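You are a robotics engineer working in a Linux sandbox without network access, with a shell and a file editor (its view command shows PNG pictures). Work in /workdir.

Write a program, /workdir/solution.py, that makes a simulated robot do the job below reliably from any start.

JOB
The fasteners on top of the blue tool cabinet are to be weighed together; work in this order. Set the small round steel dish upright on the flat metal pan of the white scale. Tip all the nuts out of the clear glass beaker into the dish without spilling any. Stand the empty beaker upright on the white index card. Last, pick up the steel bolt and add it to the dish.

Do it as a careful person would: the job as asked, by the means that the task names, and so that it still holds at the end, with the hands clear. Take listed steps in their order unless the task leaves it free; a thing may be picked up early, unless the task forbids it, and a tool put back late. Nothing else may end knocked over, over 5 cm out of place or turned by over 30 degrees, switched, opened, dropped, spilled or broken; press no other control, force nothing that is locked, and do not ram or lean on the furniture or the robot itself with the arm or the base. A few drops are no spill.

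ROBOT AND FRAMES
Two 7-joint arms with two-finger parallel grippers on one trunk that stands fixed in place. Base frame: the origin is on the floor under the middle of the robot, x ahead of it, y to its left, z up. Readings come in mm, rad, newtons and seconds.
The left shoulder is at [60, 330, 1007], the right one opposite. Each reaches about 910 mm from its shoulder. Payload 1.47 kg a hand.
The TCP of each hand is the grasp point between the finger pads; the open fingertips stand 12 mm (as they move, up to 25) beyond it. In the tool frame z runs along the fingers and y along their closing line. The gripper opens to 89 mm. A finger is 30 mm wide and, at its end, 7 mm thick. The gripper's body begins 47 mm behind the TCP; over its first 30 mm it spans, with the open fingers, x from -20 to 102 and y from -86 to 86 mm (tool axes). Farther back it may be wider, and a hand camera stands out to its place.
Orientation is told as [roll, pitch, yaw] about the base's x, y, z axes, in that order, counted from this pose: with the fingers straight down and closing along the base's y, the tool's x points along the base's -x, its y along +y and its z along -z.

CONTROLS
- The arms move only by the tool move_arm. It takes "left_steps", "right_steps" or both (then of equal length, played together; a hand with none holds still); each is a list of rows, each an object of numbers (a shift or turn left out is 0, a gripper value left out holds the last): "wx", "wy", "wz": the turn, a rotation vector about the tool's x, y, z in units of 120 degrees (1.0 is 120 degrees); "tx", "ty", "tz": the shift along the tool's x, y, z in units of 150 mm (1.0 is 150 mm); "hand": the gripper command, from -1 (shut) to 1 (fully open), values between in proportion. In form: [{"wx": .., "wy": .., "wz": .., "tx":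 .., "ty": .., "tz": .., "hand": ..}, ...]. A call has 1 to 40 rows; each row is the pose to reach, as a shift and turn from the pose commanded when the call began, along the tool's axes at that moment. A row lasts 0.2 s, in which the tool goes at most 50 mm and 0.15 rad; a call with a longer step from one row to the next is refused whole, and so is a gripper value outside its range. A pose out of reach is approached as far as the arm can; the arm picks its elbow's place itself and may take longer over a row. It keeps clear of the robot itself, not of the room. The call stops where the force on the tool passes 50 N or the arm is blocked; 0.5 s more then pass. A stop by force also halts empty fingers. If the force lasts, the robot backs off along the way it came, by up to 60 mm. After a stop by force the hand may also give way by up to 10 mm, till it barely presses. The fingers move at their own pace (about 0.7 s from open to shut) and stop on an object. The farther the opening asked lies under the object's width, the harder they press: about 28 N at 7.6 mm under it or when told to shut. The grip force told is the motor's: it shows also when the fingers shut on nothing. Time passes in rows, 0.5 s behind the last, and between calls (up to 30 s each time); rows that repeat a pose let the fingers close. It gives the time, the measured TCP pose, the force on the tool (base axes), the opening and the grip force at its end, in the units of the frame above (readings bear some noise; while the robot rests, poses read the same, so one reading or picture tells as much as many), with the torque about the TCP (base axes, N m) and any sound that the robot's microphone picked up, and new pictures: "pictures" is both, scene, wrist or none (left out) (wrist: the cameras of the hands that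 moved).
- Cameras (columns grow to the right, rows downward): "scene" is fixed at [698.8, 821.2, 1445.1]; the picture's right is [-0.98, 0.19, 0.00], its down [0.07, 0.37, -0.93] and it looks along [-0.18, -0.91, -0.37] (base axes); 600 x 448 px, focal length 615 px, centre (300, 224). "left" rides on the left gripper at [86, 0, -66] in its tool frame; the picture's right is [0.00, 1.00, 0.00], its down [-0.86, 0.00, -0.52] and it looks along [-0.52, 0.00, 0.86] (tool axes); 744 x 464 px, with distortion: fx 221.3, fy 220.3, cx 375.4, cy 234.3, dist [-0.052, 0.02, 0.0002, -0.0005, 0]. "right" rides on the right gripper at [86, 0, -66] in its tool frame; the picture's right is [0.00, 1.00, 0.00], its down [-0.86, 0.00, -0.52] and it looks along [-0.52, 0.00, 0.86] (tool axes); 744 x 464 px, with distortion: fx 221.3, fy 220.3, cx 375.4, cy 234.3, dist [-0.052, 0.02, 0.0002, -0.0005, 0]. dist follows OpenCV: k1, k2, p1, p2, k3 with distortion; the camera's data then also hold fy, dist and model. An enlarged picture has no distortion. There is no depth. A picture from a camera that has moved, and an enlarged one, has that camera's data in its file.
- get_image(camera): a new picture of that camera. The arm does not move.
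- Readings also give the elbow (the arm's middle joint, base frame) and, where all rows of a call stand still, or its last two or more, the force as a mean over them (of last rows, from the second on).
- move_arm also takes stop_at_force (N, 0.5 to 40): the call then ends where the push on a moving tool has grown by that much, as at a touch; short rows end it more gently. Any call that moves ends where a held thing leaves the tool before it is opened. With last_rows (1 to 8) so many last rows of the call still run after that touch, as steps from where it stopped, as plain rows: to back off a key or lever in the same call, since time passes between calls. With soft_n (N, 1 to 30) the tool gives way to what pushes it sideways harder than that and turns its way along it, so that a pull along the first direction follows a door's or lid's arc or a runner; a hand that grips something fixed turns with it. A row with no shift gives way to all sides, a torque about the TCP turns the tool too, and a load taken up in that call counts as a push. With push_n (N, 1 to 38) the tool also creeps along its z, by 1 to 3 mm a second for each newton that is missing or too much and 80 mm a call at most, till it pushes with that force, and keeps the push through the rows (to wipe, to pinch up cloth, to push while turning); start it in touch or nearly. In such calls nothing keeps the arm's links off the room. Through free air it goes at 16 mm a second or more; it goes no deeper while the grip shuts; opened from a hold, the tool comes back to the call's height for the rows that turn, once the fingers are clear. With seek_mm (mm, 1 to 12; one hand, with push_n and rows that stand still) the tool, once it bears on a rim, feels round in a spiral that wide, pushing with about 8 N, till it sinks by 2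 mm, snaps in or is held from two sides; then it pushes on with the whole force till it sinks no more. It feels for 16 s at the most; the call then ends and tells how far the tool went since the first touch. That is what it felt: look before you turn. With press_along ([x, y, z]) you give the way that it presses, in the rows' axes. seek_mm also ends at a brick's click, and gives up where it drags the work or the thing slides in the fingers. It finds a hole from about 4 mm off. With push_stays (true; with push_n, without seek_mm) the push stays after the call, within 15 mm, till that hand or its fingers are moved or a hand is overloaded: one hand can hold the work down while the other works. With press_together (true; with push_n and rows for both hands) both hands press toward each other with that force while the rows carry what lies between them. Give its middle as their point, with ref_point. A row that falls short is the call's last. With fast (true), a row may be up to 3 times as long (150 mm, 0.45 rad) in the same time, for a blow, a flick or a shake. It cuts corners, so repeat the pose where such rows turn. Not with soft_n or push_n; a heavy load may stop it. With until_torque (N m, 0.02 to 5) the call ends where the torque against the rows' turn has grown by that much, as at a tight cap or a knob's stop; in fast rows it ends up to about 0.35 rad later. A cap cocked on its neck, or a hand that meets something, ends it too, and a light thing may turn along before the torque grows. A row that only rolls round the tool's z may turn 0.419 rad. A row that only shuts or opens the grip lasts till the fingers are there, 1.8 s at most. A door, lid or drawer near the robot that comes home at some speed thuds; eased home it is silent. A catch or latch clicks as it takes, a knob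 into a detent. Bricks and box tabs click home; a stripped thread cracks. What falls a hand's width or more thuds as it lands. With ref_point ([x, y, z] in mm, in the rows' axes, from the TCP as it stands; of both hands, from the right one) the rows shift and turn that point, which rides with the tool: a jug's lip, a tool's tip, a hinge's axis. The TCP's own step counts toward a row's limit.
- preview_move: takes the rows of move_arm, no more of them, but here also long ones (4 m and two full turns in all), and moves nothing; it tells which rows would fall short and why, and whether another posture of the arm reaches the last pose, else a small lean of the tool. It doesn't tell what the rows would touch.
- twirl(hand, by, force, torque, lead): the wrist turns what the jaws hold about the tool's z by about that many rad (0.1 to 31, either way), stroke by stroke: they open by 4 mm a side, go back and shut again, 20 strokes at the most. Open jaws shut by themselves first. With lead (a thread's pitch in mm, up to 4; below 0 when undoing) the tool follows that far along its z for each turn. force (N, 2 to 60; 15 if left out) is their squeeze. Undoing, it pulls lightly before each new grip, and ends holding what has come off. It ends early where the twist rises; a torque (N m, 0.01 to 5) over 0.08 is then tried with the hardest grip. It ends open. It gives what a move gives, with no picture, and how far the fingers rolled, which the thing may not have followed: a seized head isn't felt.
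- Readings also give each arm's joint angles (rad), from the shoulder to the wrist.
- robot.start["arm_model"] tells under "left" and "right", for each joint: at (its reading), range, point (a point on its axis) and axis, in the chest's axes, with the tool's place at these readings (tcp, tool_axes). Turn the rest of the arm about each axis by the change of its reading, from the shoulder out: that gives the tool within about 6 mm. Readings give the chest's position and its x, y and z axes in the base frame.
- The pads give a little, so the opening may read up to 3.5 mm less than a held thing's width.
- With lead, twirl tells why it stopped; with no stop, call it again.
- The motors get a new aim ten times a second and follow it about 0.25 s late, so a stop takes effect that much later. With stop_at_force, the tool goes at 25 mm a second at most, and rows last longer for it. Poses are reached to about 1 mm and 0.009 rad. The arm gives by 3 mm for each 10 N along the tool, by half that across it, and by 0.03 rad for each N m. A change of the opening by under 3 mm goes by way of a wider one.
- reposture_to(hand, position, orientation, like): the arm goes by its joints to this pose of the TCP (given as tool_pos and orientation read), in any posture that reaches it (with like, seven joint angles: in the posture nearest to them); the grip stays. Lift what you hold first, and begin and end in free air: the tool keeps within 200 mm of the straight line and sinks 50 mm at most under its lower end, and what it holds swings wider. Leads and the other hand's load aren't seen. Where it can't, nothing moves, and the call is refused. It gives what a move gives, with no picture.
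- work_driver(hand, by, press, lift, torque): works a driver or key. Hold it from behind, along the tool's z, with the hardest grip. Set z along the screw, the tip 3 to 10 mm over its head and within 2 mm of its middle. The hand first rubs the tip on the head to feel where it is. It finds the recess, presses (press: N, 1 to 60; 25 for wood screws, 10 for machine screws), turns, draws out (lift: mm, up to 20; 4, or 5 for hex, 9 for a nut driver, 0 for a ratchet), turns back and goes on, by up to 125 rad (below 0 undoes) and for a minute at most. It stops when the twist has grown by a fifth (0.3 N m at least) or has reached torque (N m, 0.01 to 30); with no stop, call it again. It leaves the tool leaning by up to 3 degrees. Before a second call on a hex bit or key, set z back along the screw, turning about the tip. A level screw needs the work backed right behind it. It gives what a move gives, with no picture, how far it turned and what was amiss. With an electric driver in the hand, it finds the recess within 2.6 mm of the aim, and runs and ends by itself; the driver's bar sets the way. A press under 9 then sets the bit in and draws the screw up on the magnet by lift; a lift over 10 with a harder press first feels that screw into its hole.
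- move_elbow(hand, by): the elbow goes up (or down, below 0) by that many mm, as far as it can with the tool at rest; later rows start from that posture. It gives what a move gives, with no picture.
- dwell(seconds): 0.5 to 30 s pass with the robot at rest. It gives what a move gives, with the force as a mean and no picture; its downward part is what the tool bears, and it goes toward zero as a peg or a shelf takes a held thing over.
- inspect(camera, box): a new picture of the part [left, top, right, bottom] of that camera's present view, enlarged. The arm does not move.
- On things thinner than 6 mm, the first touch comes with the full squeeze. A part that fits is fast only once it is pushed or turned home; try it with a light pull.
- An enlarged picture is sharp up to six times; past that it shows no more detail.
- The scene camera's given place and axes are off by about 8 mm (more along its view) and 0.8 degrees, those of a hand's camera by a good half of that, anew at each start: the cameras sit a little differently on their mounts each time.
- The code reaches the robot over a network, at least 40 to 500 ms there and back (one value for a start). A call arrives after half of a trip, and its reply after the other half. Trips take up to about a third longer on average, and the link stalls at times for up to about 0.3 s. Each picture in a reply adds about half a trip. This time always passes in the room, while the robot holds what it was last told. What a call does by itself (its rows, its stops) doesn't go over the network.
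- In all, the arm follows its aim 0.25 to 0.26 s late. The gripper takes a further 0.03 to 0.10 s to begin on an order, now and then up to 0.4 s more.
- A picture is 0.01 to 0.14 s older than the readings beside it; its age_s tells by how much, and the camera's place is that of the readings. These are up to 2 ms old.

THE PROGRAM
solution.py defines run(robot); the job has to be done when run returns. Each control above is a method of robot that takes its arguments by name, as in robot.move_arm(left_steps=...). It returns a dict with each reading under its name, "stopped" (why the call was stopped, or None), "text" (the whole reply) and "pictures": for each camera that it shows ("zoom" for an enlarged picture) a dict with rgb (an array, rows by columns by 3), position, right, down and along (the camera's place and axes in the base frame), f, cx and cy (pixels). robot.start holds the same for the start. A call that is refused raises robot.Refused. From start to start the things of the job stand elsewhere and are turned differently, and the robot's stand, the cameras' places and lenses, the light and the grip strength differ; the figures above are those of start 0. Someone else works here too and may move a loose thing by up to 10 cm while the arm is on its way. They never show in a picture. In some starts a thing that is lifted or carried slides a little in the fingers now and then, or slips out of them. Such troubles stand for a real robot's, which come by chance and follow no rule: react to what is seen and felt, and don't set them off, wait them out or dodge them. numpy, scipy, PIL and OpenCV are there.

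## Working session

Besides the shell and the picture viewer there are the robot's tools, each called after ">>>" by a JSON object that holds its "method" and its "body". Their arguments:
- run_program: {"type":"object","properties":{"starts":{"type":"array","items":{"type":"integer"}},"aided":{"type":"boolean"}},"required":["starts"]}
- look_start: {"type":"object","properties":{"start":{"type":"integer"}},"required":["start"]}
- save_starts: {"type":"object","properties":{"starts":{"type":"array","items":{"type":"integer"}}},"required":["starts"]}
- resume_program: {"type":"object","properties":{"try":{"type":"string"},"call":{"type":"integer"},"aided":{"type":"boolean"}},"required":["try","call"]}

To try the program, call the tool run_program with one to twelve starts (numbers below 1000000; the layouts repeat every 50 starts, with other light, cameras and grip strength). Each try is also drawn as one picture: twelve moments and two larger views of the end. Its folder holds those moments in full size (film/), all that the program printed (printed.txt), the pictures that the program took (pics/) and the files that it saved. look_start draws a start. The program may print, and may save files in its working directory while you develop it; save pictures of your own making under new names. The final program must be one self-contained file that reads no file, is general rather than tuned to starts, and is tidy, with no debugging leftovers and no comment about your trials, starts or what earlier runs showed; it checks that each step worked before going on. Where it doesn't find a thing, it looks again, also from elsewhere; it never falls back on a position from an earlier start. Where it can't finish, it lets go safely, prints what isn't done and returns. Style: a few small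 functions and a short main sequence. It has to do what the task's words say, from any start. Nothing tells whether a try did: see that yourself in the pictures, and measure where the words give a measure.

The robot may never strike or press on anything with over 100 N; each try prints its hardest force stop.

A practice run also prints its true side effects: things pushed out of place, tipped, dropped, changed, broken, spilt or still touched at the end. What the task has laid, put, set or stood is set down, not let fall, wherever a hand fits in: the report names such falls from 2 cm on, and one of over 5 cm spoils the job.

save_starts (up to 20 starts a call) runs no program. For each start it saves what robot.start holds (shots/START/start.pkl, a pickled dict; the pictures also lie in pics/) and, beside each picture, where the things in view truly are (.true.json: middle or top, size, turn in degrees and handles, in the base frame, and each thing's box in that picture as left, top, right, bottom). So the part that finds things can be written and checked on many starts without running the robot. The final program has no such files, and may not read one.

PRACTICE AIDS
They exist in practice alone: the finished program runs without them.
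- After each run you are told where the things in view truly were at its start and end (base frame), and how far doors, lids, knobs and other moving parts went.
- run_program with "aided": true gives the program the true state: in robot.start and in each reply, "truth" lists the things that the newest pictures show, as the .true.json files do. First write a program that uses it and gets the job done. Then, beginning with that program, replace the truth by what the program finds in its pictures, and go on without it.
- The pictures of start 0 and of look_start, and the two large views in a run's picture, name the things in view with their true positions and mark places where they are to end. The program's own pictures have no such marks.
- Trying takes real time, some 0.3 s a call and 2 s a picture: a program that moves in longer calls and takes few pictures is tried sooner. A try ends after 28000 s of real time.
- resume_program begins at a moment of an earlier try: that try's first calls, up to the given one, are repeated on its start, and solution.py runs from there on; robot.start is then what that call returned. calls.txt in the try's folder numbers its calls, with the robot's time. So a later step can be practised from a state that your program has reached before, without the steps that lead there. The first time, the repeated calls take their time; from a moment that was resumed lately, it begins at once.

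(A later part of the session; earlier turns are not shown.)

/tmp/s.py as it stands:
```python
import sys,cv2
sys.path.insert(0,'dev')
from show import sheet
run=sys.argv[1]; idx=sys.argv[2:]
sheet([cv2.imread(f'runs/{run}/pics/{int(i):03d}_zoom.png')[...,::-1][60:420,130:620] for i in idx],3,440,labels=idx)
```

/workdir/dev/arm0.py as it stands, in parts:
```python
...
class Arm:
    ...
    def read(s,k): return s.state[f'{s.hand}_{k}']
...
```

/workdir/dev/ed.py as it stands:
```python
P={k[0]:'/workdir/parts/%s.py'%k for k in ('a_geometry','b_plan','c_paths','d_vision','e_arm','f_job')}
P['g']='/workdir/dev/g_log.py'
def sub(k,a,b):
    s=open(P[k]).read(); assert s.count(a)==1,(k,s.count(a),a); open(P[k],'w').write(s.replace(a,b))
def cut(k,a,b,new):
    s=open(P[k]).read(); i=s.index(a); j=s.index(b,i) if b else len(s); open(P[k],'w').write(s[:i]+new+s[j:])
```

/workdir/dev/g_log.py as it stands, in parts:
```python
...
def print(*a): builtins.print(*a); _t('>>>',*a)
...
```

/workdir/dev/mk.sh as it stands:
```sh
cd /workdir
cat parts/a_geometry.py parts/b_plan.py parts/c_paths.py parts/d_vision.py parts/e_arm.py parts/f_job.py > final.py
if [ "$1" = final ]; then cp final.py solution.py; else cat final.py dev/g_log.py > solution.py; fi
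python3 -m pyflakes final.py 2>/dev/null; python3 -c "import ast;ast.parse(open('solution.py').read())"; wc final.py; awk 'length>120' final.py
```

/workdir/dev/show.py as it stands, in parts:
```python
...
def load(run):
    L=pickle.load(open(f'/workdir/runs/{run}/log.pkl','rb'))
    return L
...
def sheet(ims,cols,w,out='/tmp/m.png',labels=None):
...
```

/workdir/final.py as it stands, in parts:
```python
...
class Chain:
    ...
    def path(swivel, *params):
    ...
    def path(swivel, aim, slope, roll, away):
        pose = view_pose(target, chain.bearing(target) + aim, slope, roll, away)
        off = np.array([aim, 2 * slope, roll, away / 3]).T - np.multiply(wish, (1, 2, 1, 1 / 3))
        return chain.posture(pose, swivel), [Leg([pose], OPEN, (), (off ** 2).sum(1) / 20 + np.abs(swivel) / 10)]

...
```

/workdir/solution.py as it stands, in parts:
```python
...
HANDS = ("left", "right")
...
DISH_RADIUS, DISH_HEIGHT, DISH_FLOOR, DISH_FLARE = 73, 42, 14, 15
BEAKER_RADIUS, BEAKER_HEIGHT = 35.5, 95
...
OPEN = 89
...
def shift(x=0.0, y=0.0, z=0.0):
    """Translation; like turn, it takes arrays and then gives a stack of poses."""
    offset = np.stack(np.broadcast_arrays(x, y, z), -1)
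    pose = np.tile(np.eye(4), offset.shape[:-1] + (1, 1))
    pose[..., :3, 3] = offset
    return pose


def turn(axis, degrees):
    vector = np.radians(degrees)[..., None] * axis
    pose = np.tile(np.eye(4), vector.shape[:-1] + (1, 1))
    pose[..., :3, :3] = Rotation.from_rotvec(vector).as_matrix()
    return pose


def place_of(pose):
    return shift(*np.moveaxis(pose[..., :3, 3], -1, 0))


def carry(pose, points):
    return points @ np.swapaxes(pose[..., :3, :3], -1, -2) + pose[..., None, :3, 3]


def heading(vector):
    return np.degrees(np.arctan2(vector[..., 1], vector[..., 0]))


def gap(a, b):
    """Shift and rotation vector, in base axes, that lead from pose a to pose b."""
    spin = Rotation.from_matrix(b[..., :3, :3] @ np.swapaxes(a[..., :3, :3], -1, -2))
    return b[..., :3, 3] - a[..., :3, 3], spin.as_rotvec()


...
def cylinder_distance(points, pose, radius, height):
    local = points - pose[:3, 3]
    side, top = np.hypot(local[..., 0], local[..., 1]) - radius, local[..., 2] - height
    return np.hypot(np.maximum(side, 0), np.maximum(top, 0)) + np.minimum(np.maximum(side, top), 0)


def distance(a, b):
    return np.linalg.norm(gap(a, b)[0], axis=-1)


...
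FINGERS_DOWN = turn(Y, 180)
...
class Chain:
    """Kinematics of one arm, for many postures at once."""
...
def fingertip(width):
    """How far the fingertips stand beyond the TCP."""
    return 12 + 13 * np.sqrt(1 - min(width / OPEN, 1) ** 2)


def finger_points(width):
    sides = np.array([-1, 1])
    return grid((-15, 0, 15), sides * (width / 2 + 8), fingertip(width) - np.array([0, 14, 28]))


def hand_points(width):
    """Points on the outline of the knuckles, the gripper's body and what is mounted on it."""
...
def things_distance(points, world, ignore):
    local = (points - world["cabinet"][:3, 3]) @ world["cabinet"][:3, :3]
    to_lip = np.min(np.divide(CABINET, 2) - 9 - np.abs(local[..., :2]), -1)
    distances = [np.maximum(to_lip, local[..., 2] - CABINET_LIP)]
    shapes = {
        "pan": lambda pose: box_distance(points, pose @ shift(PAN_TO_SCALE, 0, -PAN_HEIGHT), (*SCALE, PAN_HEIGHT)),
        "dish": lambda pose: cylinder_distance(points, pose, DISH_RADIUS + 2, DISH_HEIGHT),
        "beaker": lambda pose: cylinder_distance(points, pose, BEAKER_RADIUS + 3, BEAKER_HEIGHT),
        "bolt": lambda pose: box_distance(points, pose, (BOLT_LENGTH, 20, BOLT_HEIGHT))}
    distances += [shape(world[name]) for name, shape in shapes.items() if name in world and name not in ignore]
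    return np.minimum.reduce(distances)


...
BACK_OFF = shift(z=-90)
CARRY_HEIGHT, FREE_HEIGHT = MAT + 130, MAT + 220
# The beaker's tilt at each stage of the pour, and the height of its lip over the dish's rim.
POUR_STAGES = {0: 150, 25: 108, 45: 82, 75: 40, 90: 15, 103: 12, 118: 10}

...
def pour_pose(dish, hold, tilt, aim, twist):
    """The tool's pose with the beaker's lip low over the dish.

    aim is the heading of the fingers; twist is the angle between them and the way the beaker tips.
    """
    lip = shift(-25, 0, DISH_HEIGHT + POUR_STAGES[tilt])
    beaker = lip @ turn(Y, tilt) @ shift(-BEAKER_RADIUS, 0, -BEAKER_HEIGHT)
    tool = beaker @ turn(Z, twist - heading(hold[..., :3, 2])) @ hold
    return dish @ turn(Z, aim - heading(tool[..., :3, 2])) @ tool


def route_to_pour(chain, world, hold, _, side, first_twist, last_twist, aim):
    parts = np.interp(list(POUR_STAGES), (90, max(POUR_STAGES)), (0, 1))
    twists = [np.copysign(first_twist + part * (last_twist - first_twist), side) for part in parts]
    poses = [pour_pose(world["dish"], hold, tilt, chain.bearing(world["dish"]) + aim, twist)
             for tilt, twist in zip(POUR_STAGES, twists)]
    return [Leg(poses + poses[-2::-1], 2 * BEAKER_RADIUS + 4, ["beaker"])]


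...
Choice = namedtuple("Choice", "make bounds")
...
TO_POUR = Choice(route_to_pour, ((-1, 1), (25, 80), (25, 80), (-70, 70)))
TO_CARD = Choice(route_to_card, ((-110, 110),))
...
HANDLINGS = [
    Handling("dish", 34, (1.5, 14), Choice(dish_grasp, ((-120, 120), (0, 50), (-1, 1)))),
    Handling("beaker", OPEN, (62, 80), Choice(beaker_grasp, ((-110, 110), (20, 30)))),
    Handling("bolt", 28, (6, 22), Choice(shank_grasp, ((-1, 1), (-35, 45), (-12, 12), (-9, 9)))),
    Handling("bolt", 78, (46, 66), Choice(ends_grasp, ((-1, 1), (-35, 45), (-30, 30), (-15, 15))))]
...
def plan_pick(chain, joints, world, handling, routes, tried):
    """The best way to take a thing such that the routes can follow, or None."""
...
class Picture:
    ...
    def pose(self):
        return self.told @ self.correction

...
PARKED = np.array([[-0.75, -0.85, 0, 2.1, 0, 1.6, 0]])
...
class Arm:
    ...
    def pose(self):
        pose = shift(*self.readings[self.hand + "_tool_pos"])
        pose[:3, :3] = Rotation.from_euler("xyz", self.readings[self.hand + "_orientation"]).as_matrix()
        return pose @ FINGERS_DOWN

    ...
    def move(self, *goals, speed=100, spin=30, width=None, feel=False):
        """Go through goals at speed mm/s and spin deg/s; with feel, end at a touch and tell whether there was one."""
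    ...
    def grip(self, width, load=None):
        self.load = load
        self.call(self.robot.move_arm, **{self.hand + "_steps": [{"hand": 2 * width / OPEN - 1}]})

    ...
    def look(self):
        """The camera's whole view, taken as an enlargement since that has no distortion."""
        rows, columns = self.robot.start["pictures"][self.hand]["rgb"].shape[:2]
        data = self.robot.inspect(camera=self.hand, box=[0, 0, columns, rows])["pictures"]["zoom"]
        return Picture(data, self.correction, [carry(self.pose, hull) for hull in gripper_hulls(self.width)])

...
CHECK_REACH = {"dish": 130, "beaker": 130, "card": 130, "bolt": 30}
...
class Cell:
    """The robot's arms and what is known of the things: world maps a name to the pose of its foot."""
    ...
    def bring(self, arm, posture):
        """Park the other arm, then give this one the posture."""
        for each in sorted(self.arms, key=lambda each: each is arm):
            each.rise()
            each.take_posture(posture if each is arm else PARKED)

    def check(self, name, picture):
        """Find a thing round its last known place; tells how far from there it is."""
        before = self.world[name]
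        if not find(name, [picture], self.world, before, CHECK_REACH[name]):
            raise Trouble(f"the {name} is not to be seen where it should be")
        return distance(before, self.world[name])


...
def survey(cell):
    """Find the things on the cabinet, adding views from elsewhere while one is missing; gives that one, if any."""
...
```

```bash
cd /workdir && export OMP_NUM_THREADS=1 && python3 - <<'E'
exec(open('dev/ed.py').read())
sub('c','''# The beaker's tilt at each stage of the pour, and the height of its lip over the dish's rim.
POUR_STAGES = {0: 150, 25: 108, 45: 82, 75: 40, 90: 15, 103: 12, 118: 10}''',
'''# The beaker's tilt at each stage of the pour, and how far its lip is beyond the dish's middle and over its rim.
# The nuts leave from below the rim, so that they cannot jump or roll over it.
POUR_STAGES = {0: (-25, 150), 25: (-25, 108), 45: (-25, 82), 75: (-25, 40), 90: (10, 14), 103: (10, -5), 118: (5, -5)}''')
sub('c','''    lip = shift(-25, 0, DISH_HEIGHT + POUR_STAGES[tilt])
    beaker = lip @ turn(Y, tilt) @ shift(-BEAKER_RADIUS, 0, -BEAKER_HEIGHT)''',
'''    beyond, over = POUR_STAGES[tilt]
    beaker = shift(beyond, 0, DISH_HEIGHT + over) @ turn(Y, tilt) @ shift(-BEAKER_RADIUS, 0, -BEAKER_HEIGHT)''')
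sub('b','''        "dish": lambda pose: cylinder_distance(points, pose, DISH_RADIUS + 2, DISH_HEIGHT),''',
'''        "dish": lambda pose: np.maximum(cylinder_distance(points, pose, DISH_RADIUS + 2, DISH_HEIGHT),
                                        hollow_depth(points, pose, DISH_RADIUS - 8, DISH_FLOOR + 10)),''')
sub('a','''def distance(a, b):''','''def hollow_depth(points, pose, radius, floor):
    """How far points lie within an upright vessel, from its wall and its floor."""
    local = points - pose[:3, 3]
    return np.minimum(radius - np.hypot(local[..., 0], local[..., 1]), local[..., 2] - floor)


def distance(a, b):''')
E
sh dev/mk.sh final; cp solution.py /tmp/new.py; cp old/final_v4.py solution.py
cat > dev/p_pour.py <<'E'
"""python3 dev/p_pour.py FILE [layouts]: the beaker plan of each layout"""
import sys,pickle
exec(open(sys.argv[1]).read())
W=pickle.load(open('/workdir/dev/worlds.pkl','rb'))
for s in (map(int,sys.argv[2:]) if sys.argv[2:] else W):
    w,st=W[s]; w=dict(w); w['dish']=place_of(w['pan'])@shift(-8)
    out=[]
    for h in HANDS:
        ch=Chain(st,h); p=plan_pick(ch,PARKED,w,HANDLINGS[1],[TO_POUR,TO_CARD],[])
        if p: out.append((p.cost,h,p,ch))
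    if not out: print(s,'NONE'); continue
    c,h,p,ch=min(out,key=lambda t:t[0])
    legs=route_to_pour(ch,w,p.hold,OPEN,*p.variants[TO_POUR]); g=legs[0].goals
    def real(t):
        d=w['dish']; pts=np.vstack([carry(t,hand_points(75)),carry(t,finger_points(75))])-d[:3,3]
        r=np.hypot(pts[:,0],pts[:,1]); return np.hypot(r-74,np.maximum(pts[:,2]-42,0)).min()
    print(f'{s:2d} {h[0]} cost {c:4.0f} others {[round(o[0]) for o in out]} pour {p.variants[TO_POUR].round(0).tolist()} rim gap {min(real(t) for t in g):.0f}',flush=True)
E
(python3 dev/p_pour.py old/final_v4.py > /tmp/p_old.txt &  python3 dev/p_pour.py /tmp/new.py > /tmp/p_new.txt; wait); paste /tmp/p_old.txt /tmp/p_new.txt | column -t -s$'\t'
```

```text
 1203  6869 55742 final.py
Still running in the background as job /tmp/bash_jobs.1000/8e10fa1064fb (pid 10032).
```

```bash
paste /tmp/p_old.txt /tmp/p_new.txt
```

```text
 0 l cost   29 others [29, 59] pour [1.0, 29.0, 26.0, 57.0] rim gap 17	 0 l cost   23 others [23, 42] pour [1.0, 25.0, 25.0, 70.0] rim gap 19
 1 l cost   40 others [40, 103] pour [-0.0, 32.0, 25.0, -32.0] rim gap 15	 1 l cost   29 others [29, 108] pour [1.0, 35.0, 26.0, 47.0] rim gap 21
 2 r cost   42 others [50, 42] pour [-1.0, 36.0, 25.0, -42.0] rim gap 13	 2 r cost   25 others [33, 25] pour [-0.0, 34.0, 25.0, -43.0] rim gap 22
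 3 l cost   43 others [43, 58] pour [1.0, 27.0, 31.0, 70.0] rim gap 12	 3 l cost   38 others [38, 39] pour [1.0, 39.0, 25.0, 37.0] rim gap 18
 4 l cost   29 others [29, 78] pour [0.0, 29.0, 25.0, 58.0] rim gap 17	 4 l cost   22 others [22, 75] pour [0.0, 31.0, 25.0, 62.0] rim gap 24
 5 l cost   28 others [28, 64] pour [1.0, 25.0, 27.0, 66.0] rim gap 18	 5 l cost   23 others [23, 65] pour [1.0, 28.0, 25.0, 50.0] rim gap 24
 6 l cost   44 others [44, 70] pour [1.0, 41.0, 25.0, 64.0] rim gap 12	 6 l cost   33 others [33, 58] pour [1.0, 41.0, 25.0, 64.0] rim gap 19
 7 r cost   51 others [51] pour [-1.0, 37.0, 27.0, -29.0] rim gap 13	 7 r cost   32 others [32] pour [1.0, 25.0, 25.0, 59.0] rim gap 17
 8 l cost   32 others [32, 89] pour [0.0, 26.0, 26.0, 54.0] rim gap 19	 8 l cost   26 others [26, 93] pour [1.0, 28.0, 27.0, 54.0] rim gap 20
 9 l cost   38 others [38, 64] pour [0.0, 25.0, 38.0, 70.0] rim gap 13	 9 l cost   30 others [30, 52] pour [-1.0, 25.0, 26.0, -57.0] rim gap 16
10 l cost   30 others [30, 61] pour [1.0, 31.0, 27.0, 56.0] rim gap 16	10 l cost   25 others [25, 45] pour [0.0, 32.0, 25.0, 49.0] rim gap 19
11 l cost   31 others [31, 44] pour [1.0, 25.0, 25.0, 67.0] rim gap 16	11 l cost   21 others [21, 30] pour [0.0, 27.0, 25.0, 65.0] rim gap 23
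12 l cost   45 others [45, 58] pour [0.0, 36.0, 25.0, 16.0] rim gap 14	12 l cost   37 others [37, 43] pour [0.0, 40.0, 28.0, 40.0] rim gap 19
13 l cost   40 others [40, 50] pour [0.0, 25.0, 32.0, 68.0] rim gap 13	13 l cost   24 others [24, 45] pour [1.0, 28.0, 27.0, 61.0] rim gap 21
14 l cost   48 others [48, 94] pour [1.0, 25.0, 25.0, 43.0] rim gap 19	14 l cost   43 others [43, 95] pour [0.0, 26.0, 25.0, 49.0] rim gap 25
15 l cost   27 others [27, 68] pour [1.0, 25.0, 25.0, 70.0] rim gap 19	15 l cost   24 others [24, 62] pour [1.0, 26.0, 25.0, 66.0] rim gap 25
16 l cost   38 others [38, 128] pour [0.0, 33.0, 27.0, 50.0] rim gap 15	16 l cost   35 others [35, 119] pour [0.0, 39.0, 25.0, 27.0] rim gap 20
17 l cost   36 others [36, 40] pour [1.0, 31.0, 28.0, 70.0] rim gap 14	17 l cost   28 others [28, 29] pour [1.0, 30.0, 31.0, 65.0] rim gap 22
18 r cost   37 others [39, 37] pour [-1.0, 32.0, 30.0, -48.0] rim gap 16	18 r cost   27 others [38, 27] pour [-1.0, 35.0, 25.0, -47.0] rim gap 22
19 l cost   42 others [42, 56] pour [0.0, 38.0, 35.0, 53.0] rim gap 13	19 l cost   21 others [21, 45] pour [1.0, 30.0, 25.0, 59.0] rim gap 22
20 l cost   57 others [57, 57] pour [-0.0, 31.0, 26.0, -47.0] rim gap 11	20 l cost   34 others [34, 42] pour [-1.0, 26.0, 25.0, -46.0] rim gap 17
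21 l cost   32 others [32, 109] pour [0.0, 30.0, 31.0, 70.0] rim gap 15	21 l cost   24 others [24, 98] pour [0.0, 29.0, 25.0, 56.0] rim gap 24
22 l cost   43 others [43, 54] pour [0.0, 25.0, 29.0, 65.0] rim gap 11	22 l cost   25 others [25, 37] pour [1.0, 28.0, 25.0, 59.0] rim gap 21
23 l cost   40 others [40, 63] pour [1.0, 31.0, 25.0, 8.0] rim gap 16	23 l cost   29 others [29, 46] pour [0.0, 32.0, 25.0, 36.0] rim gap 22
24 r cost   52 others [73, 52] pour [-1.0, 43.0, 25.0, -45.0] rim gap 11	24 r cost   41 others [62, 41] pour [-1.0, 42.0, 26.0, -21.0] rim gap 19
25 l cost   39 others [39, 86] pour [-1.0, 28.0, 25.0, 1.0] rim gap 18	25 l cost   34 others [34, 87] pour [-1.0, 31.0, 25.0, 0.0] rim gap 24
26 l cost   34 others [34, 112] pour [0.0, 29.0, 25.0, 52.0] rim gap 15	26 l cost   24 others [24, 89] pour [0.0, 29.0, 25.0, 52.0] rim gap 24
27 l cost   52 others [52, 87] pour [0.0, 43.0, 37.0, 56.0] rim gap 11	27 l cost   34 others [34, 83] pour [0.0, 35.0, 25.0, 22.0] rim gap 21
28 l cost   33 others [33, 69] pour [1.0, 25.0, 25.0, 52.0] rim gap 18	28 l cost   26 others [26, 59] pour [-0.0, 26.0, 25.0, -56.0] rim gap 20
29 l cost   34 others [34, 85] pour [0.0, 26.0, 26.0, 37.0] rim gap 18	29 l cost   30 others [30, 86] pour [0.0, 32.0, 25.0, 39.0] rim gap 24
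30 r cost   35 others [37, 35] pour [-1.0, 28.0, 25.0, -39.0] rim gap 16	30 r cost   25 others [28, 25] pour [-1.0, 30.0, 25.0, -41.0] rim gap 24
31 r cost   68 others [68] pour [-0.0, 52.0, 39.0, -21.0] rim gap 10	31 r cost   64 others [64] pour [-1.0, 53.0, 26.0, -20.0] rim gap 16
32 l cost   27 others [27, 78] pour [1.0, 25.0, 25.0, 54.0] rim gap 18	32 l cost   21 others [21, 62] pour [1.0, 25.0, 27.0, 51.0] rim gap 25
33 l cost   40 others [40, 78] pour [1.0, 33.0, 27.0, 46.0] rim gap 13	33 l cost   23 others [23, 79] pour [0.0, 27.0, 27.0, 59.0] rim gap 22
34 l cost   54 others [54] pour [0.0, 29.0, 38.0, 35.0] rim gap 14	34 l cost   43 others [43] pour [-0.0, 28.0, 25.0, -65.0] rim gap 17
35 l cost   31 others [31] pour [0.0, 26.0, 25.0, 53.0] rim gap 15	35 l cost   20 others [20] pour [1.0, 27.0, 25.0, 64.0] rim gap 23
36 l cost   34 others [34, 70] pour [1.0, 32.0, 25.0, 54.0] rim gap 15	36 l cost   24 others [24, 63] pour [1.0, 27.0, 25.0, 51.0] rim gap 25
37 l cost   30 others [30, 58] pour [1.0, 25.0, 25.0, 70.0] rim gap 15	37 l cost   20 others [20, 51] pour [1.0, 28.0, 25.0, 70.0] rim gap 22
38 r cost   61 others [64, 61] pour [-1.0, 47.0, 33.0, -22.0] rim gap 10	38 l cost   30 others [30, 46] pour [-1.0, 25.0, 28.0, -43.0] rim gap 19
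39 l cost   35 others [35, 125] pour [0.0, 37.0, 25.0, 68.0] rim gap 13	39 l cost   26 others [26, 128] pour [1.0, 31.0, 26.0, 44.0] rim gap 23
40 l cost   38 others [38, 52] pour [-0.0, 25.0, 25.0, -3.0] rim gap 18	40 l cost   26 others [26, 46] pour [1.0, 25.0, 28.0, 57.0] rim gap 20
41 l cost   44 others [44, 79] pour [1.0, 26.0, 30.0, 19.0] rim gap 15	41 l cost   28 others [28, 87] pour [1.0, 38.0, 25.0, 44.0] rim gap 21
42 l cost   37 others [37, 45] pour [1.0, 34.0, 32.0, 54.0] rim gap 15	42 l cost   28 others [28, 29] pour [1.0, 33.0, 25.0, 43.0] rim gap 19
43 l cost   40 others [40, 48] pour [0.0, 29.0, 25.0, 39.0] rim gap 15	43 l cost   30 others [30, 34] pour [0.0, 34.0, 25.0, 35.0] rim gap 22
44 l cost   36 others [36, 57] pour [0.0, 30.0, 25.0, 32.0] rim gap 17	44 l cost   29 others [29, 44] pour [0.0, 30.0, 25.0, 32.0] rim gap 24
45 l cost   40 others [40, 72] pour [1.0, 31.0, 34.0, 64.0] rim gap 13	45 l cost   29 others [29, 75] pour [-0.0, 30.0, 25.0, 15.0] rim gap 24
46 r cost   43 others [44, 43] pour [-0.0, 35.0, 30.0, -46.0] rim gap 14	46 l cost   26 others [26, 32] pour [0.0, 30.0, 27.0, 46.0] rim gap 24
47 l cost   47 others [47, 50] pour [1.0, 26.0, 25.0, 31.0] rim gap 19	47 r cost   35 others [43, 35] pour [-1.0, 39.0, 25.0, -23.0] rim gap 20
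48 l cost   36 others [36, 69] pour [0.0, 28.0, 25.0, 50.0] rim gap 15	48 l cost   29 others [29, 67] pour [0.0, 26.0, 25.0, 60.0] rim gap 25
49 l cost   28 others [28, 81] pour [1.0, 25.0, 26.0, 70.0] rim gap 18	49 l cost   23 others [23, 89] pour [1.0, 25.0, 25.0, 68.0] rim gap 25
```

```bash
cd /workdir && cat runs/028_start333/printed.txt; tail -120 runs/028_start333/calls.txt | cut -c1-170 | head -90; ls runs/028_start333/pics | tail -60 | tr '\n' ' '; cat dev/show.py
```

```text
Looking again: the bolt is not between the fingers
Looking again: the fingers have not closed on the bolt as they should
Looking again: the fingers have not closed on the bolt as they should
Looking again: the fingers have not closed on the bolt as they should
Looking again: no hand has a clear way to the bolt
Looking again: no hand has a clear way to the bolt
Looking again: no hand has a clear way to the bolt
Looking again: no hand has a clear way to the bolt
Looking again: no hand has a clear way to the bolt
Looking again: no hand has a clear way to the bolt
Looking again: no hand has a clear way to the bolt
Looking again: no hand has a clear way to the bolt
Looking again: no hand has a clear way to the bolt
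Looking again: no hand has a clear way to the bolt
Looking again: no hand has a clear way to the bolt
Not done: add bolt
273 663.8 s reposture_to
274 664.0 s inspect
275 667.4 s reposture_to
276 670.7 s reposture_to
277 670.9 s inspect
278 673.1 s reposture_to
279 673.3 s inspect
280 676.5 s reposture_to
281 676.7 s inspect
282 679.2 s reposture_to
283 679.4 s inspect
284 702.6 s reposture_to
285 705.3 s reposture_to
286 705.5 s inspect
287 708.4 s reposture_to
288 708.6 s inspect
289 711.0 s reposture_to
290 711.2 s inspect
291 713.6 s reposture_to
292 713.8 s inspect
293 717.2 s reposture_to
294 719.7 s reposture_to
295 719.9 s inspect
296 722.2 s reposture_to
297 722.4 s inspect
298 725.5 s reposture_to
299 725.7 s inspect
300 727.5 s reposture_to
301 727.7 s inspect
302 749.8 s reposture_to
303 752.6 s reposture_to
304 752.8 s inspect
305 755.7 s reposture_to
306 755.9 s inspect
307 758.2 s reposture_to
308 758.4 s inspect
309 760.1 s reposture_to
310 760.2 s inspect
311 763.0 s reposture_to
312 766.3 s reposture_to
313 766.5 s inspect
314 769.5 s reposture_to
315 769.8 s inspect
316 772.1 s reposture_to
317 772.4 s inspect
318 774.0 s reposture_to
319 774.2 s inspect
320 796.0 s reposture_to
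321 798.7 s reposture_to
322 798.9 s inspect
323 801.1 s reposture_to
324 801.3 s inspect
325 803.7 s reposture_to
326 803.9 s inspect
327 805.6 s reposture_to
328 805.8 s inspect
329 809.1 s reposture_to
330 812.4 s reposture_to
331 812.6 s inspect
332 815.6 s reposture_to
333 815.8 s inspect
334 818.4 s reposture_to
335 818.7 s inspect
336 820.4 s reposture_to
337 820.6 s inspect
338 842.1 s reposture_to
339 844.9 s reposture_to
340 845.1 s inspect
341 848.0 s reposture_to
342 848.2 s inspect
343 850.6 s reposture_to
344 850.8 s inspect
345 852.6 s reposture_to
346 852.7 s inspect
347 855.5 s reposture_to
348 858.0 s reposture_to
349 858.2 s inspect
350 860.5 s reposture_to
351 860.7 s inspect
352 863.1 s reposture_to
353 863.3 s inspect
354 864.9 s reposture_to
355 865.1 s inspect
356 887.8 s reposture_to
357 889.8 s reposture_to
358 890.0 s inspect
359 892.2 s reposture_to
360 892.5 s inspect
361 894.8 s reposture_to
362 895.0 s inspect
368_zoom.json 368_zoom.png 370_zoom.json 370_zoom.png 373_zoom.json 373_zoom.png 375_zoom.json 375_zoom.png 377_zoom.json 377_zoom.png 379_zoom.json 379_zoom.png 383_zoom.json 383_zoom.png 385_zoom.json 385_zoom.png 387_zoom.json 387_zoom.png 389_zoom.json 389_zoom.png 392_zoom.json 392_zoom.png 394_zoom.json 394_zoom.png 396_zoom.json 396_zoom.png 398_zoom.json 398_zoom.png 402_zoom.json 402_zoom.png 404_zoom.json 404_zoom.png 406_zoom.json 406_zoom.png 408_zoom.json 408_zoom.png 411_zoom.json 411_zoom.png 413_zoom.json 413_zoom.png 415_zoom.json 415_zoom.png 417_zoom.json 417_zoom.png 421_zoom.json 421_zoom.png 423_zoom.json 423_zoom.png 425_zoom.json 425_zoom.png 427_zoom.json 427_zoom.png 430_zoom.json 430_zoom.png 432_zoom.json 432_zoom.png 434_zoom.json 434_zoom.png 436_zoom.json 436_zoom.png import sys,pickle,cv2,numpy as np
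def load(run):
    L=pickle.load(open(f'/workdir/runs/{run}/log.pkl','rb'))
    return L
def rgb(e):
    r=e['pic']['rgb']
    return r if r.ndim==3 else cv2.imdecode(r,1)
def sheet(ims,cols,w,out='/tmp/m.png',labels=None):
    ims=[cv2.resize(i,(w,int(i.shape[0]*w/i.shape[1])),interpolation=cv2.INTER_AREA) for i in ims]
    h=max(i.shape[0] for i in ims)
    S=np.zeros((h*((len(ims)+cols-1)//cols),w*cols,3),np.uint8)
    for k,i in enumerate(ims):
        i=i.copy()
        if labels: cv2.putText(i,labels[k],(3,14),0,0.45,(255,255,0),1)
        S[h*(k//cols):h*(k//cols)+i.shape[0],w*(k%cols):w*(k%cols+1)]=i
    cv2.imwrite(out,S[...,::-1])
if __name__=='__main__':
    L=load(sys.argv[1]); idx=eval(sys.argv[4])
    sheet([rgb(L[i]) for i in idx],int(sys.argv[2]),int(sys.argv[3]),labels=[f"{i} {L[i]['cam'][0]} {L[i]['tag'][:30]} {rgb(L[i]).shape[:2]}" for i in idx])
```

```bash
cd /workdir && sed -n 100,200p runs/028_start333/calls.txt | awk '{printf "%s:%s ",$1,substr($4,1,4)}'; echo; ls runs/028_start333/pics/*.png | wc -l;  ls runs/028_start333/pics/*.png | head -3; ls runs/029_start333/pics/*.png | xargs -n1 basename | tr '\n' ' '; cat runs/029_start333/printed.txt | head -60; head -30 runs/029_start333/solution.py; ls runs/028_start333/film
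```

```text
100:insp 101:repo 102:insp 103:repo 104:insp 105:repo 106:insp 107:repo 108:repo 109:insp 110:repo 111:insp 112:repo 113:insp 114:repo 115:insp 116:repo 117:move 118:insp 119:move 120:insp 121:move 122:insp 123:move 124:move 125:move 126:move 127:move 128:move 129:move 130:repo 131:repo 132:insp 133:repo 134:insp 135:repo 136:insp 137:repo 138:insp 139:repo 140:repo 141:insp 142:repo 143:insp 144:repo 145:insp 146:repo 147:insp 148:repo 149:move 150:insp 151:move 152:insp 153:move 154:insp 155:move 156:move 157:move 158:move 159:move 160:move 161:move 162:repo 163:repo 164:insp 165:repo 166:insp 167:repo 168:insp 169:repo 170:insp 171:repo 172:repo 173:insp 174:repo 175:insp 176:repo 177:insp 178:repo 179:insp 180:repo 181:move 182:insp 183:move 184:insp 185:move 186:insp 187:move 188:move 189:move 190:move 191:move 192:move 193:move 194:repo 195:repo 196:insp 197:repo 198:insp 199:repo 200:insp 
157
runs/028_start333/pics/000_left.png
runs/028_start333/pics/000_right.png
runs/028_start333/pics/000_scene.png
155_zoom.png 157_zoom.png 159_zoom.png 161_zoom.png right [686.8, 18.8, 987.2] [0.005, 0.785, -1.608] 77.7 [-0.4, 0.3, -0.4] None
[{'name': 'bolt', 'centre': [696.0, 23.0, 965.0], 'size': [58.0, 20.0, 17.0], 'yaw': 76.0, 'tilt': 172, 'foot_top_z': [953.0, 978.0]}]
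60 59.6 0.0 [-0.5, 0.9, 0.3] [686.9, 18.6, 987.2] None
52 51.7 0.1 [0.4, -0.7, 0.2] [686.9, 18.6, 987.2] None
0 9.7 28.1 [-0.2, 0.5, 2.3] [686.7, 18.6, 988.4] None
def run(robot):
    s = robot.start
    h = "right"
    print(h, s.get(h + "_tool_pos"), s.get(h + "_orientation"), s.get(h + "_gripper_width"), s.get(h + "_contact_force"), s["stopped"])
    r = robot.inspect(camera="right", box=[262, 130, 482, 310])
    print([t for t in r["truth"] if t["name"] == "bolt"])
    for w in (60, 52, 0):
        r = robot.move_arm(right_steps=[{"hand": 2 * w / 89 - 1}])
        print(w, r["right_gripper_width"], r["right_grip_force"], r["right_contact_force"], r["right_tool_pos"], r["stopped"])
        robot.inspect(camera="right", box=[262, 130, 482, 310])
00_0s.png
01_25s.png
02_74s.png
03_121s.png
04_153s.png
05_207s.png
06_260s.png
07_336s.png
08_433s.png
09_605s.png
10_796s.png
11_980s.png
```

```bash
cd /workdir && python3 - <<'E'
import sys; sys.path.insert(0,'dev')
from show import *
fs=['runs/028_start333/pics/%d_zoom.png'%k for k in (118,122,154,186)]+['runs/029_start333/pics/%d_zoom.png'%k for k in (155,157,159,161)]
sheet([cv2.imread(f)[...,::-1] for f in fs],3,600,labels=[f[5:] for f in fs])
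E
```

```text
[ WARN:0@0.009] global loadsave.cpp:275 findDecoder imread_('runs/028_start333/pics/118_zoom.png'): can't open/read file: check file path/integrity
Traceback (most recent call last):
  File "<stdin>", line 4, in <module>
TypeError: 'NoneType' object is not subscriptable
```

View /tmp/m.png

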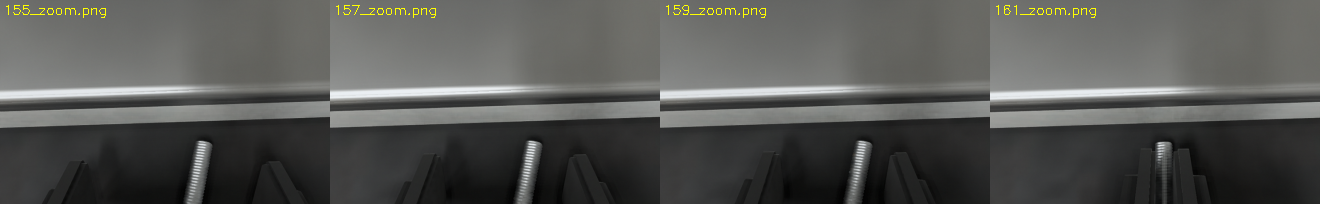

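```bash
cd /workdir && ls runs/028_start333/pics/*.png | xargs -n1 basename | tr '\n' ' ' | sed 's/_zoom.png//g'; sed -n 1,100p runs/028_start333/calls.txt | awk '{printf "%s:%s ",$1,substr($4,1,4)}'
```

```text
000_left.png 000_right.png 000_scene.png 001 002 006 009 011 014 018 020 023 025 029 031 034 037 041 044 051 059 061 063 067 071 073 076 078 086 088 090 093 100 106 108 111 123 125 128 130 133 135 138 140 144 146 148 159 162 164 166 169 171 173 176 180 182 184 195 197 199 201 205 207 209 211 215 217 219 230 232 234 236 239 241 244 246 250 252 254 256 259 261 263 265 269 271 273 275 278 280 282 284 288 290 292 294 297 299 301 303 307 309 311 313 316 318 320 322 326 328 330 332 335 337 339 341 345 347 349 351 354 356 358 360 364 366 368 370 373 375 377 379 383 385 387 389 392 394 396 398 402 404 406 408 411 413 415 417 421 423 425 427 430 432 434 436 1:insp 2:insp 3:repo 4:repo 5:insp 6:repo 7:insp 8:repo 9:insp 10:repo 11:insp 12:repo 13:repo 14:insp 15:repo 16:insp 17:repo 18:insp 19:repo 20:insp 21:repo 22:move 23:insp 24:move 25:insp 26:move 27:insp 28:move 29:move 30:insp 31:move 32:move 33:insp 34:move 35:insp 36:move 37:move 38:move 39:move 40:move 41:insp 42:move 43:repo 44:repo 45:move 46:insp 47:move 48:insp 49:move 50:insp 51:move 52:move 53:insp 54:move 55:move 56:insp 57:move 58:insp 59:move 60:insp 61:move 62:insp 63:move 64:move 65:move 66:move 67:move 68:insp 69:move 70:insp 71:move 72:insp 73:move 74:insp 75:move 76:move 77:move 78:move 79:move 80:insp 81:move 82:repo 83:repo 84:move 85:insp 86:move 87:insp 88:move 89:insp 90:move 91:move 92:move 93:move 94:move 95:move 96:move 97:move 98:repo 99:repo 100:insp 
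```

```bash
cd /workdir && python3 - <<'E'
import sys; sys.path.insert(0,'dev')
from show import *
fs=['runs/028_start333/pics/%d_zoom.png'%k for k in (144,148,180,184,215,219)]
sheet([cv2.imread(f)[...,::-1] for f in fs],2,800,labels=[f[5:] for f in fs])
E
```

```text
(no output)
```

View /tmp/m.png

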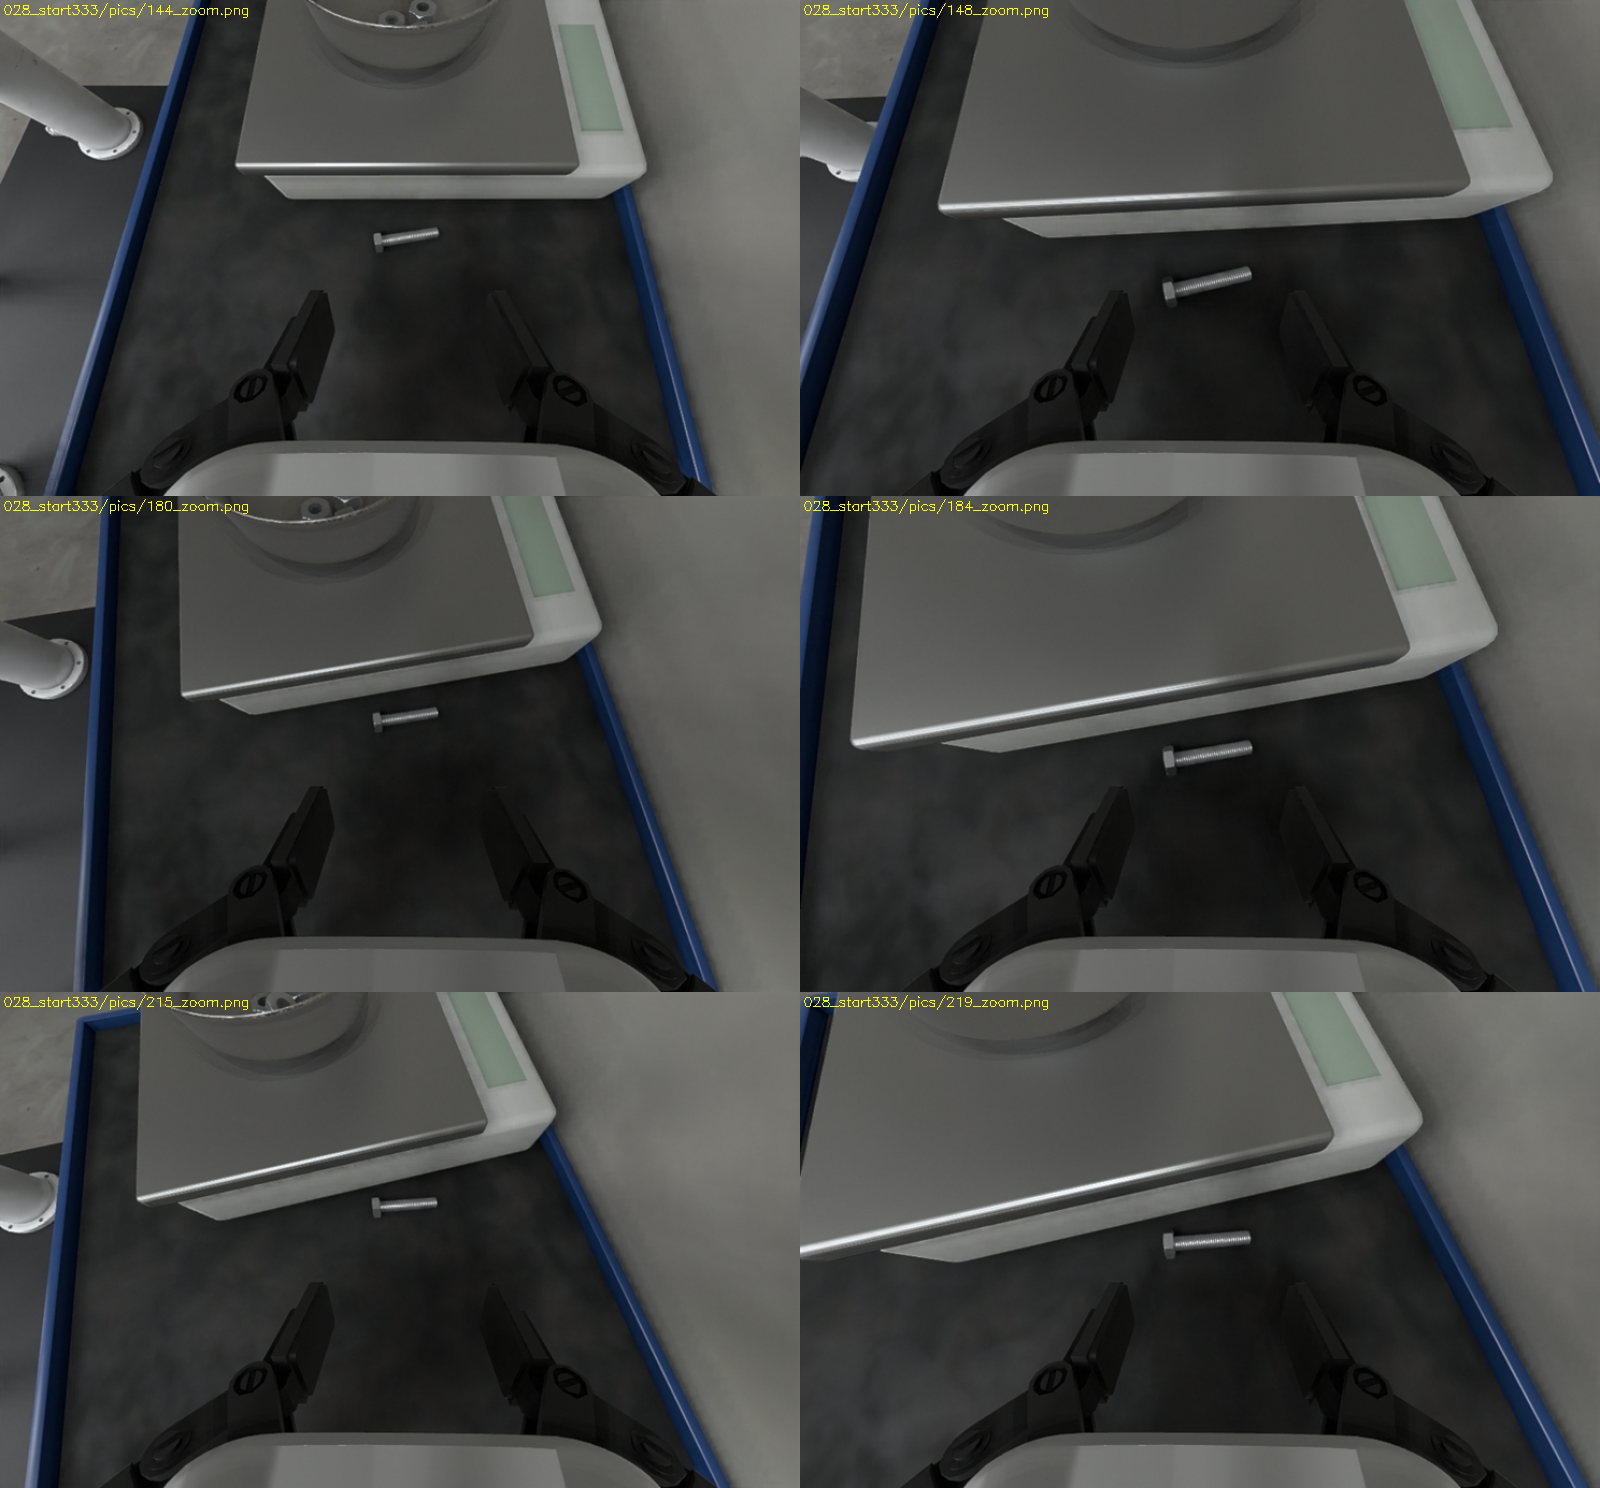

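```bash
cd /workdir && export OMP_NUM_THREADS=1 && cat > dev/h_ends.py <<'E'

# ---- development only: fingertip heights, and how far off a slanted pinch of the ends may be
def _exp(robot):
    cell=Cell(robot); survey(cell); w=cell.world
    H=HANDLINGS[3]._replace(grasp=Choice(ends_grasp,((-1,1),(44.9,45),(0,0.1),(0,0.1))))
    plans=[(p,a) for a in cell.arms if (p:=plan_pick(a.chain,a.joints,w,H,[],[]))]
    plan,arm=min(plans,key=lambda o:o[0].cost); arm.handling,arm.hold=H,plan.hold
    yaw=heading(-plan.hold[:3,0])
    cell.bring(arm,plan.posture)
    arm.move(w['bolt']@plan.hold@BACK_OFF,width=78)
    def tool(s,u,wd,skew=0):
        "lowest corner on the mat, u short of the bolt"
        return w['bolt']@turn(Z,yaw+skew)@shift(-u)@turn(Y,-s)@FINGERS_DOWN@shift(15 if s else 0,0,-fingertip(wd))
    builtins.print('check',gap(tool(45,2.8,58),w['bolt']@plan.hold))
    for s,wds in ((0,(89,78,68,58,46,28,10,0)),(45,(78,58,28))):
        out=[]
        for wd in wds:
            g=tool(s,45,wd); arm.move(shift(z=25)@g,width=wd); arm.grip(wd); arm.move(shift(z=6)@g,speed=25)
            arm.move(shift(z=-10)@g,speed=10,feel=True)
            out.append((round(arm.width),round(arm.pose[2,3]-g[2,3],1),arm.readings[arm.hand+'_contact_force'][2]))
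            arm.move(shift(z=25)@g)
        builtins.print('slant',s,'width, height over model, force',out)
    for skew,u in ((0,0),(0,4),(0,-4),(0,7),(0,-7),(10,0),(-10,0),(18,0),(-18,0),(0,10)):
        arm.move(shift(z=45)@tool(45,0,78)@shift(z=-30),width=78); cell.check('bolt',arm.look())
        g=tool(45,u,78,skew); arm.move(shift(z=25)@g); arm.move(shift(z=5)@g,speed=25,feel=True); arm.move(shift(z=-10)@g,speed=10,feel=True)
        arm.move(shift(z=0.5)@arm.pose@shift(z=fingertip(78)-fingertip(57)))
        robot.inspect(camera=arm.hand,box=[262,170,482,330])
        arm.grip(44); a=arm.width; F=arm.readings[arm.hand+'_contact_force']
        robot.inspect(camera=arm.hand,box=[262,170,482,330])
        b=None
        if a>48:
            arm.grip(0); p=arm.pose; arm.move(shift(z=15)@p); b=arm.width; arm.move(shift(z=1.5)@p,speed=25)
        builtins.print('skew',skew,'u',u,'closed',a,F,'lifted',b)
        arm.grip(78); arm.move(shift(z=30)@arm.pose)
_run=_exp
E
sh dev/mk.sh; cat dev/h_ends.py >> solution.py
```

```text
 1203  6869 55742 final.py
```

```bash
cd /workdir && sed -i 's/@shift(-u)@turn(Y,-s)@/@shift(u)@turn(Y,s)@/' dev/h_ends.py && sh dev/mk.sh && cat dev/h_ends.py >> solution.py
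```

```text
 1203  6869 55742 final.py
```

>>> {"method": "run_program", "body": {"starts": [16], "aided": true}}

```text
start 16: the program ran to its end; ended at 303 s after 208 calls; force stops 0; side effects: none; picture: runs/031_start16/film.png
truly, at the start (base frame, mm): steel parts dish middle [820.0, -45.0, 981.0], turned -5.0 degrees; bench scale pan top [682.0, 240.0, 1030.0], turned -90.0 degrees; lab beaker middle [602.0, -62.0, 1007.0], turned 90.0 degrees; card top [614.0, -198.0, 962.0], turned 86.0 degrees; bolt middle [511.0, -111.0, 969.0], turned 2.0 degrees; nut dish top [820.0, -45.0, 974.0], turned -5.0 degrees
truly, at the end (base frame, mm): steel parts dish middle [820.0, -45.0, 981.0], turned -5.0 degrees; bench scale pan top [682.0, 240.0, 1030.0], turned -90.0 degrees; lab beaker middle [602.0, -62.0, 1007.0], turned 90.0 degrees; card top [614.0, -198.0, 962.0], turned 86.0 degrees; bolt middle [539.0, -103.0, 969.0], turned 10.0 degrees; nut dish top [820.0, -45.0, 974.0], turned -5.0 degrees; index card middle [614.0, -198.0, 961.0], turned -90.0 degrees; top tool cabinet drawer middle [569.0, 70.0, 872.0], slid to 0.0 (shut 0.0, open 375.0); cell tester plug middle [586.0, -395.0, 916.0], turned -90.0 degrees; second tool cabinet drawer middle [569.0, 70.0, 779.0], slid to 0.0 (shut 0.0, open 375.0); cell tester cord middle [656.0, -425.0, 870.0]; third tool cabinet drawer middle [569.0, 70.0, 685.0], slid to 0.0 (shut 0.0, open 375.0); tester power switch middle [526.0, -505.0, 910.0], turned to -30.0 degrees (shut -30.0, open 30.0); bench scale middle [714.0, 240.0, 995.0], turned 90.0 degrees
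truly, parts that move: tester power switch turns from -30 (shut) to 30 (open) degrees: -30 at the start, -30 to -30 on the way, -30 at the end; tester mode dial turns from -66 (shut) to 66 (open) degrees: -66 at the start, -66 to -66 on the way, -66 at the end; tester start button slides from 0 (shut) to 4 (open) mm: -0 at the start, -0 to -0 on the way, -0 at the end; scale power key slides from 0 (shut) to 2 (open) mm: -0 at the start, -0 to -0 on the way, -0 at the end; top tool cabinet drawer slides from 0 (shut) to 375 (open) mm: 0 at the start, 0 to 0 on the way, 0 at the end; scale tare key slides from 0 (shut) to 2 (open) mm: -0 at the start, -0 to -0 on the way, -0 at the end; first aid cabinet door turns from 0 (shut) to 105 (open) degrees: 0 at the start, 0 to 0 on the way, 0 at the end; second tool cabinet drawer slides from 0 (shut) to 375 (open) mm: 0 at the start, 0 to 0 on the way, 0 at the end
check (array([-0.,  0., -0.]), array([-0., -0., -0.]))
slant 0 width, height over model, force [(89, np.float64(0.4), 0.7), (78, np.float64(-1.9), 0.9), (68, np.float64(-1.1), 1.0), (58, np.float64(-0.2), 0.2), (46, np.float64(0.4), 0.1), (28, np.float64(0.8), 0.1), (10, np.float64(0.3), 0.0), (0, np.float64(-0.7), -0.1)]
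slant 45 width, height over model, force [(78, np.float64(-1.4), 1.1), (58, np.float64(-0.3), -0.3), (28, np.float64(0.6), 1.0)]
skew 0 u 0 closed 57.2 [0.6, 0.2, 1.7] lifted 57.2
skew 0 u 4 closed 57.7 [-0.3, -0.6, 2.6] lifted 57.7
skew 0 u -4 closed 57.6 [-0.2, -0.7, 1.8] lifted 57.6
skew 0 u 7 closed 43.9 [-0.9, -0.5, 3.4] lifted None
skew 0 u -7 closed 57.7 [1.0, -1.8, 1.0] lifted 57.7
skew 10 u 0 closed 58.4 [-0.4, -0.4, 1.6] lifted 58.4
skew -10 u 0 closed 58.3 [0.6, -0.3, 2.7] lifted 58.3
skew 18 u 0 closed 58.5 [-0.2, -0.3, 2.4] lifted 58.5
skew -18 u 0 closed 44.0 [-0.7, -0.2, 3.6] lifted None
skew 0 u 10 closed 43.6 [-0.6, -1.0, 3.9] lifted None
```

```bash
cd /workdir && export OMP_NUM_THREADS=1 && python3 - <<'E'
exec(open('dev/ed.py').read())
sub('b','''    """How far the fingertips stand beyond the TCP."""
    return 12 + 13 * np.sqrt(1 - min(width / OPEN, 1) ** 2)''','''    """How far the fingertips stand beyond the TCP; the fingers swing on links 57 mm long."""
    return np.sqrt(57 ** 2 - ((width - 17) / 2) ** 2) - 31.7''')
s=open('dev/h_ends.py').read()
i=s.index("    builtins.print('check'"); j=s.index("    for skew,u in")
s=s[:i]+s[j:]
s=s.replace("((0,0),(0,4),(0,-4),(0,7),(0,-7),(10,0),(-10,0),(18,0),(-18,0),(0,10))","((0,7),(0,11),(0,15),(-15,5),(15,11),(-15,11),(0,19))")
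i=s.index("        arm.move(shift(z=0.5)@arm.pose@")
s=s[:i]+'''        arm.move(arm.pose@shift(z=fingertip(78)-fingertip(60)))
        arm.grip(0); a=arm.width; F=arm.readings[arm.hand+'_contact_force']
        robot.inspect(camera=arm.hand,box=[262,170,482,330])
        b=None
        if a>2:
            p=arm.pose; arm.move(shift(z=40)@p); b=arm.width; robot.inspect(camera=arm.hand,box=[262,170,482,330])
            d=(home[:3,3]-w['bolt'][:3,3])*[1,1,0]; y=p[:3,1]; d=d-(y*np.sign(y@w['bolt'][:3,0])*25*(a<12))
            arm.move(shift(*d)@shift(z=40)@p); arm.move(shift(*d)@shift(z=-3)@p,speed=20,feel=True)
        builtins.print('skew',skew,'u',u,'closed',a,F,'lifted',b)
        arm.grip(78); arm.move(shift(z=30)@arm.pose); cell.check('bolt',arm.look())
_run=_exp
'''
s=s.replace("    yaw=heading(","    home=w['bolt']; CHECK_REACH['bolt']=50\n    yaw=heading(")
open('dev/h_head.py','w').write(s)
E
sh dev/mk.sh && cat dev/h_head.py >> solution.py
```

```text
 1203  6878 55782 final.py
```

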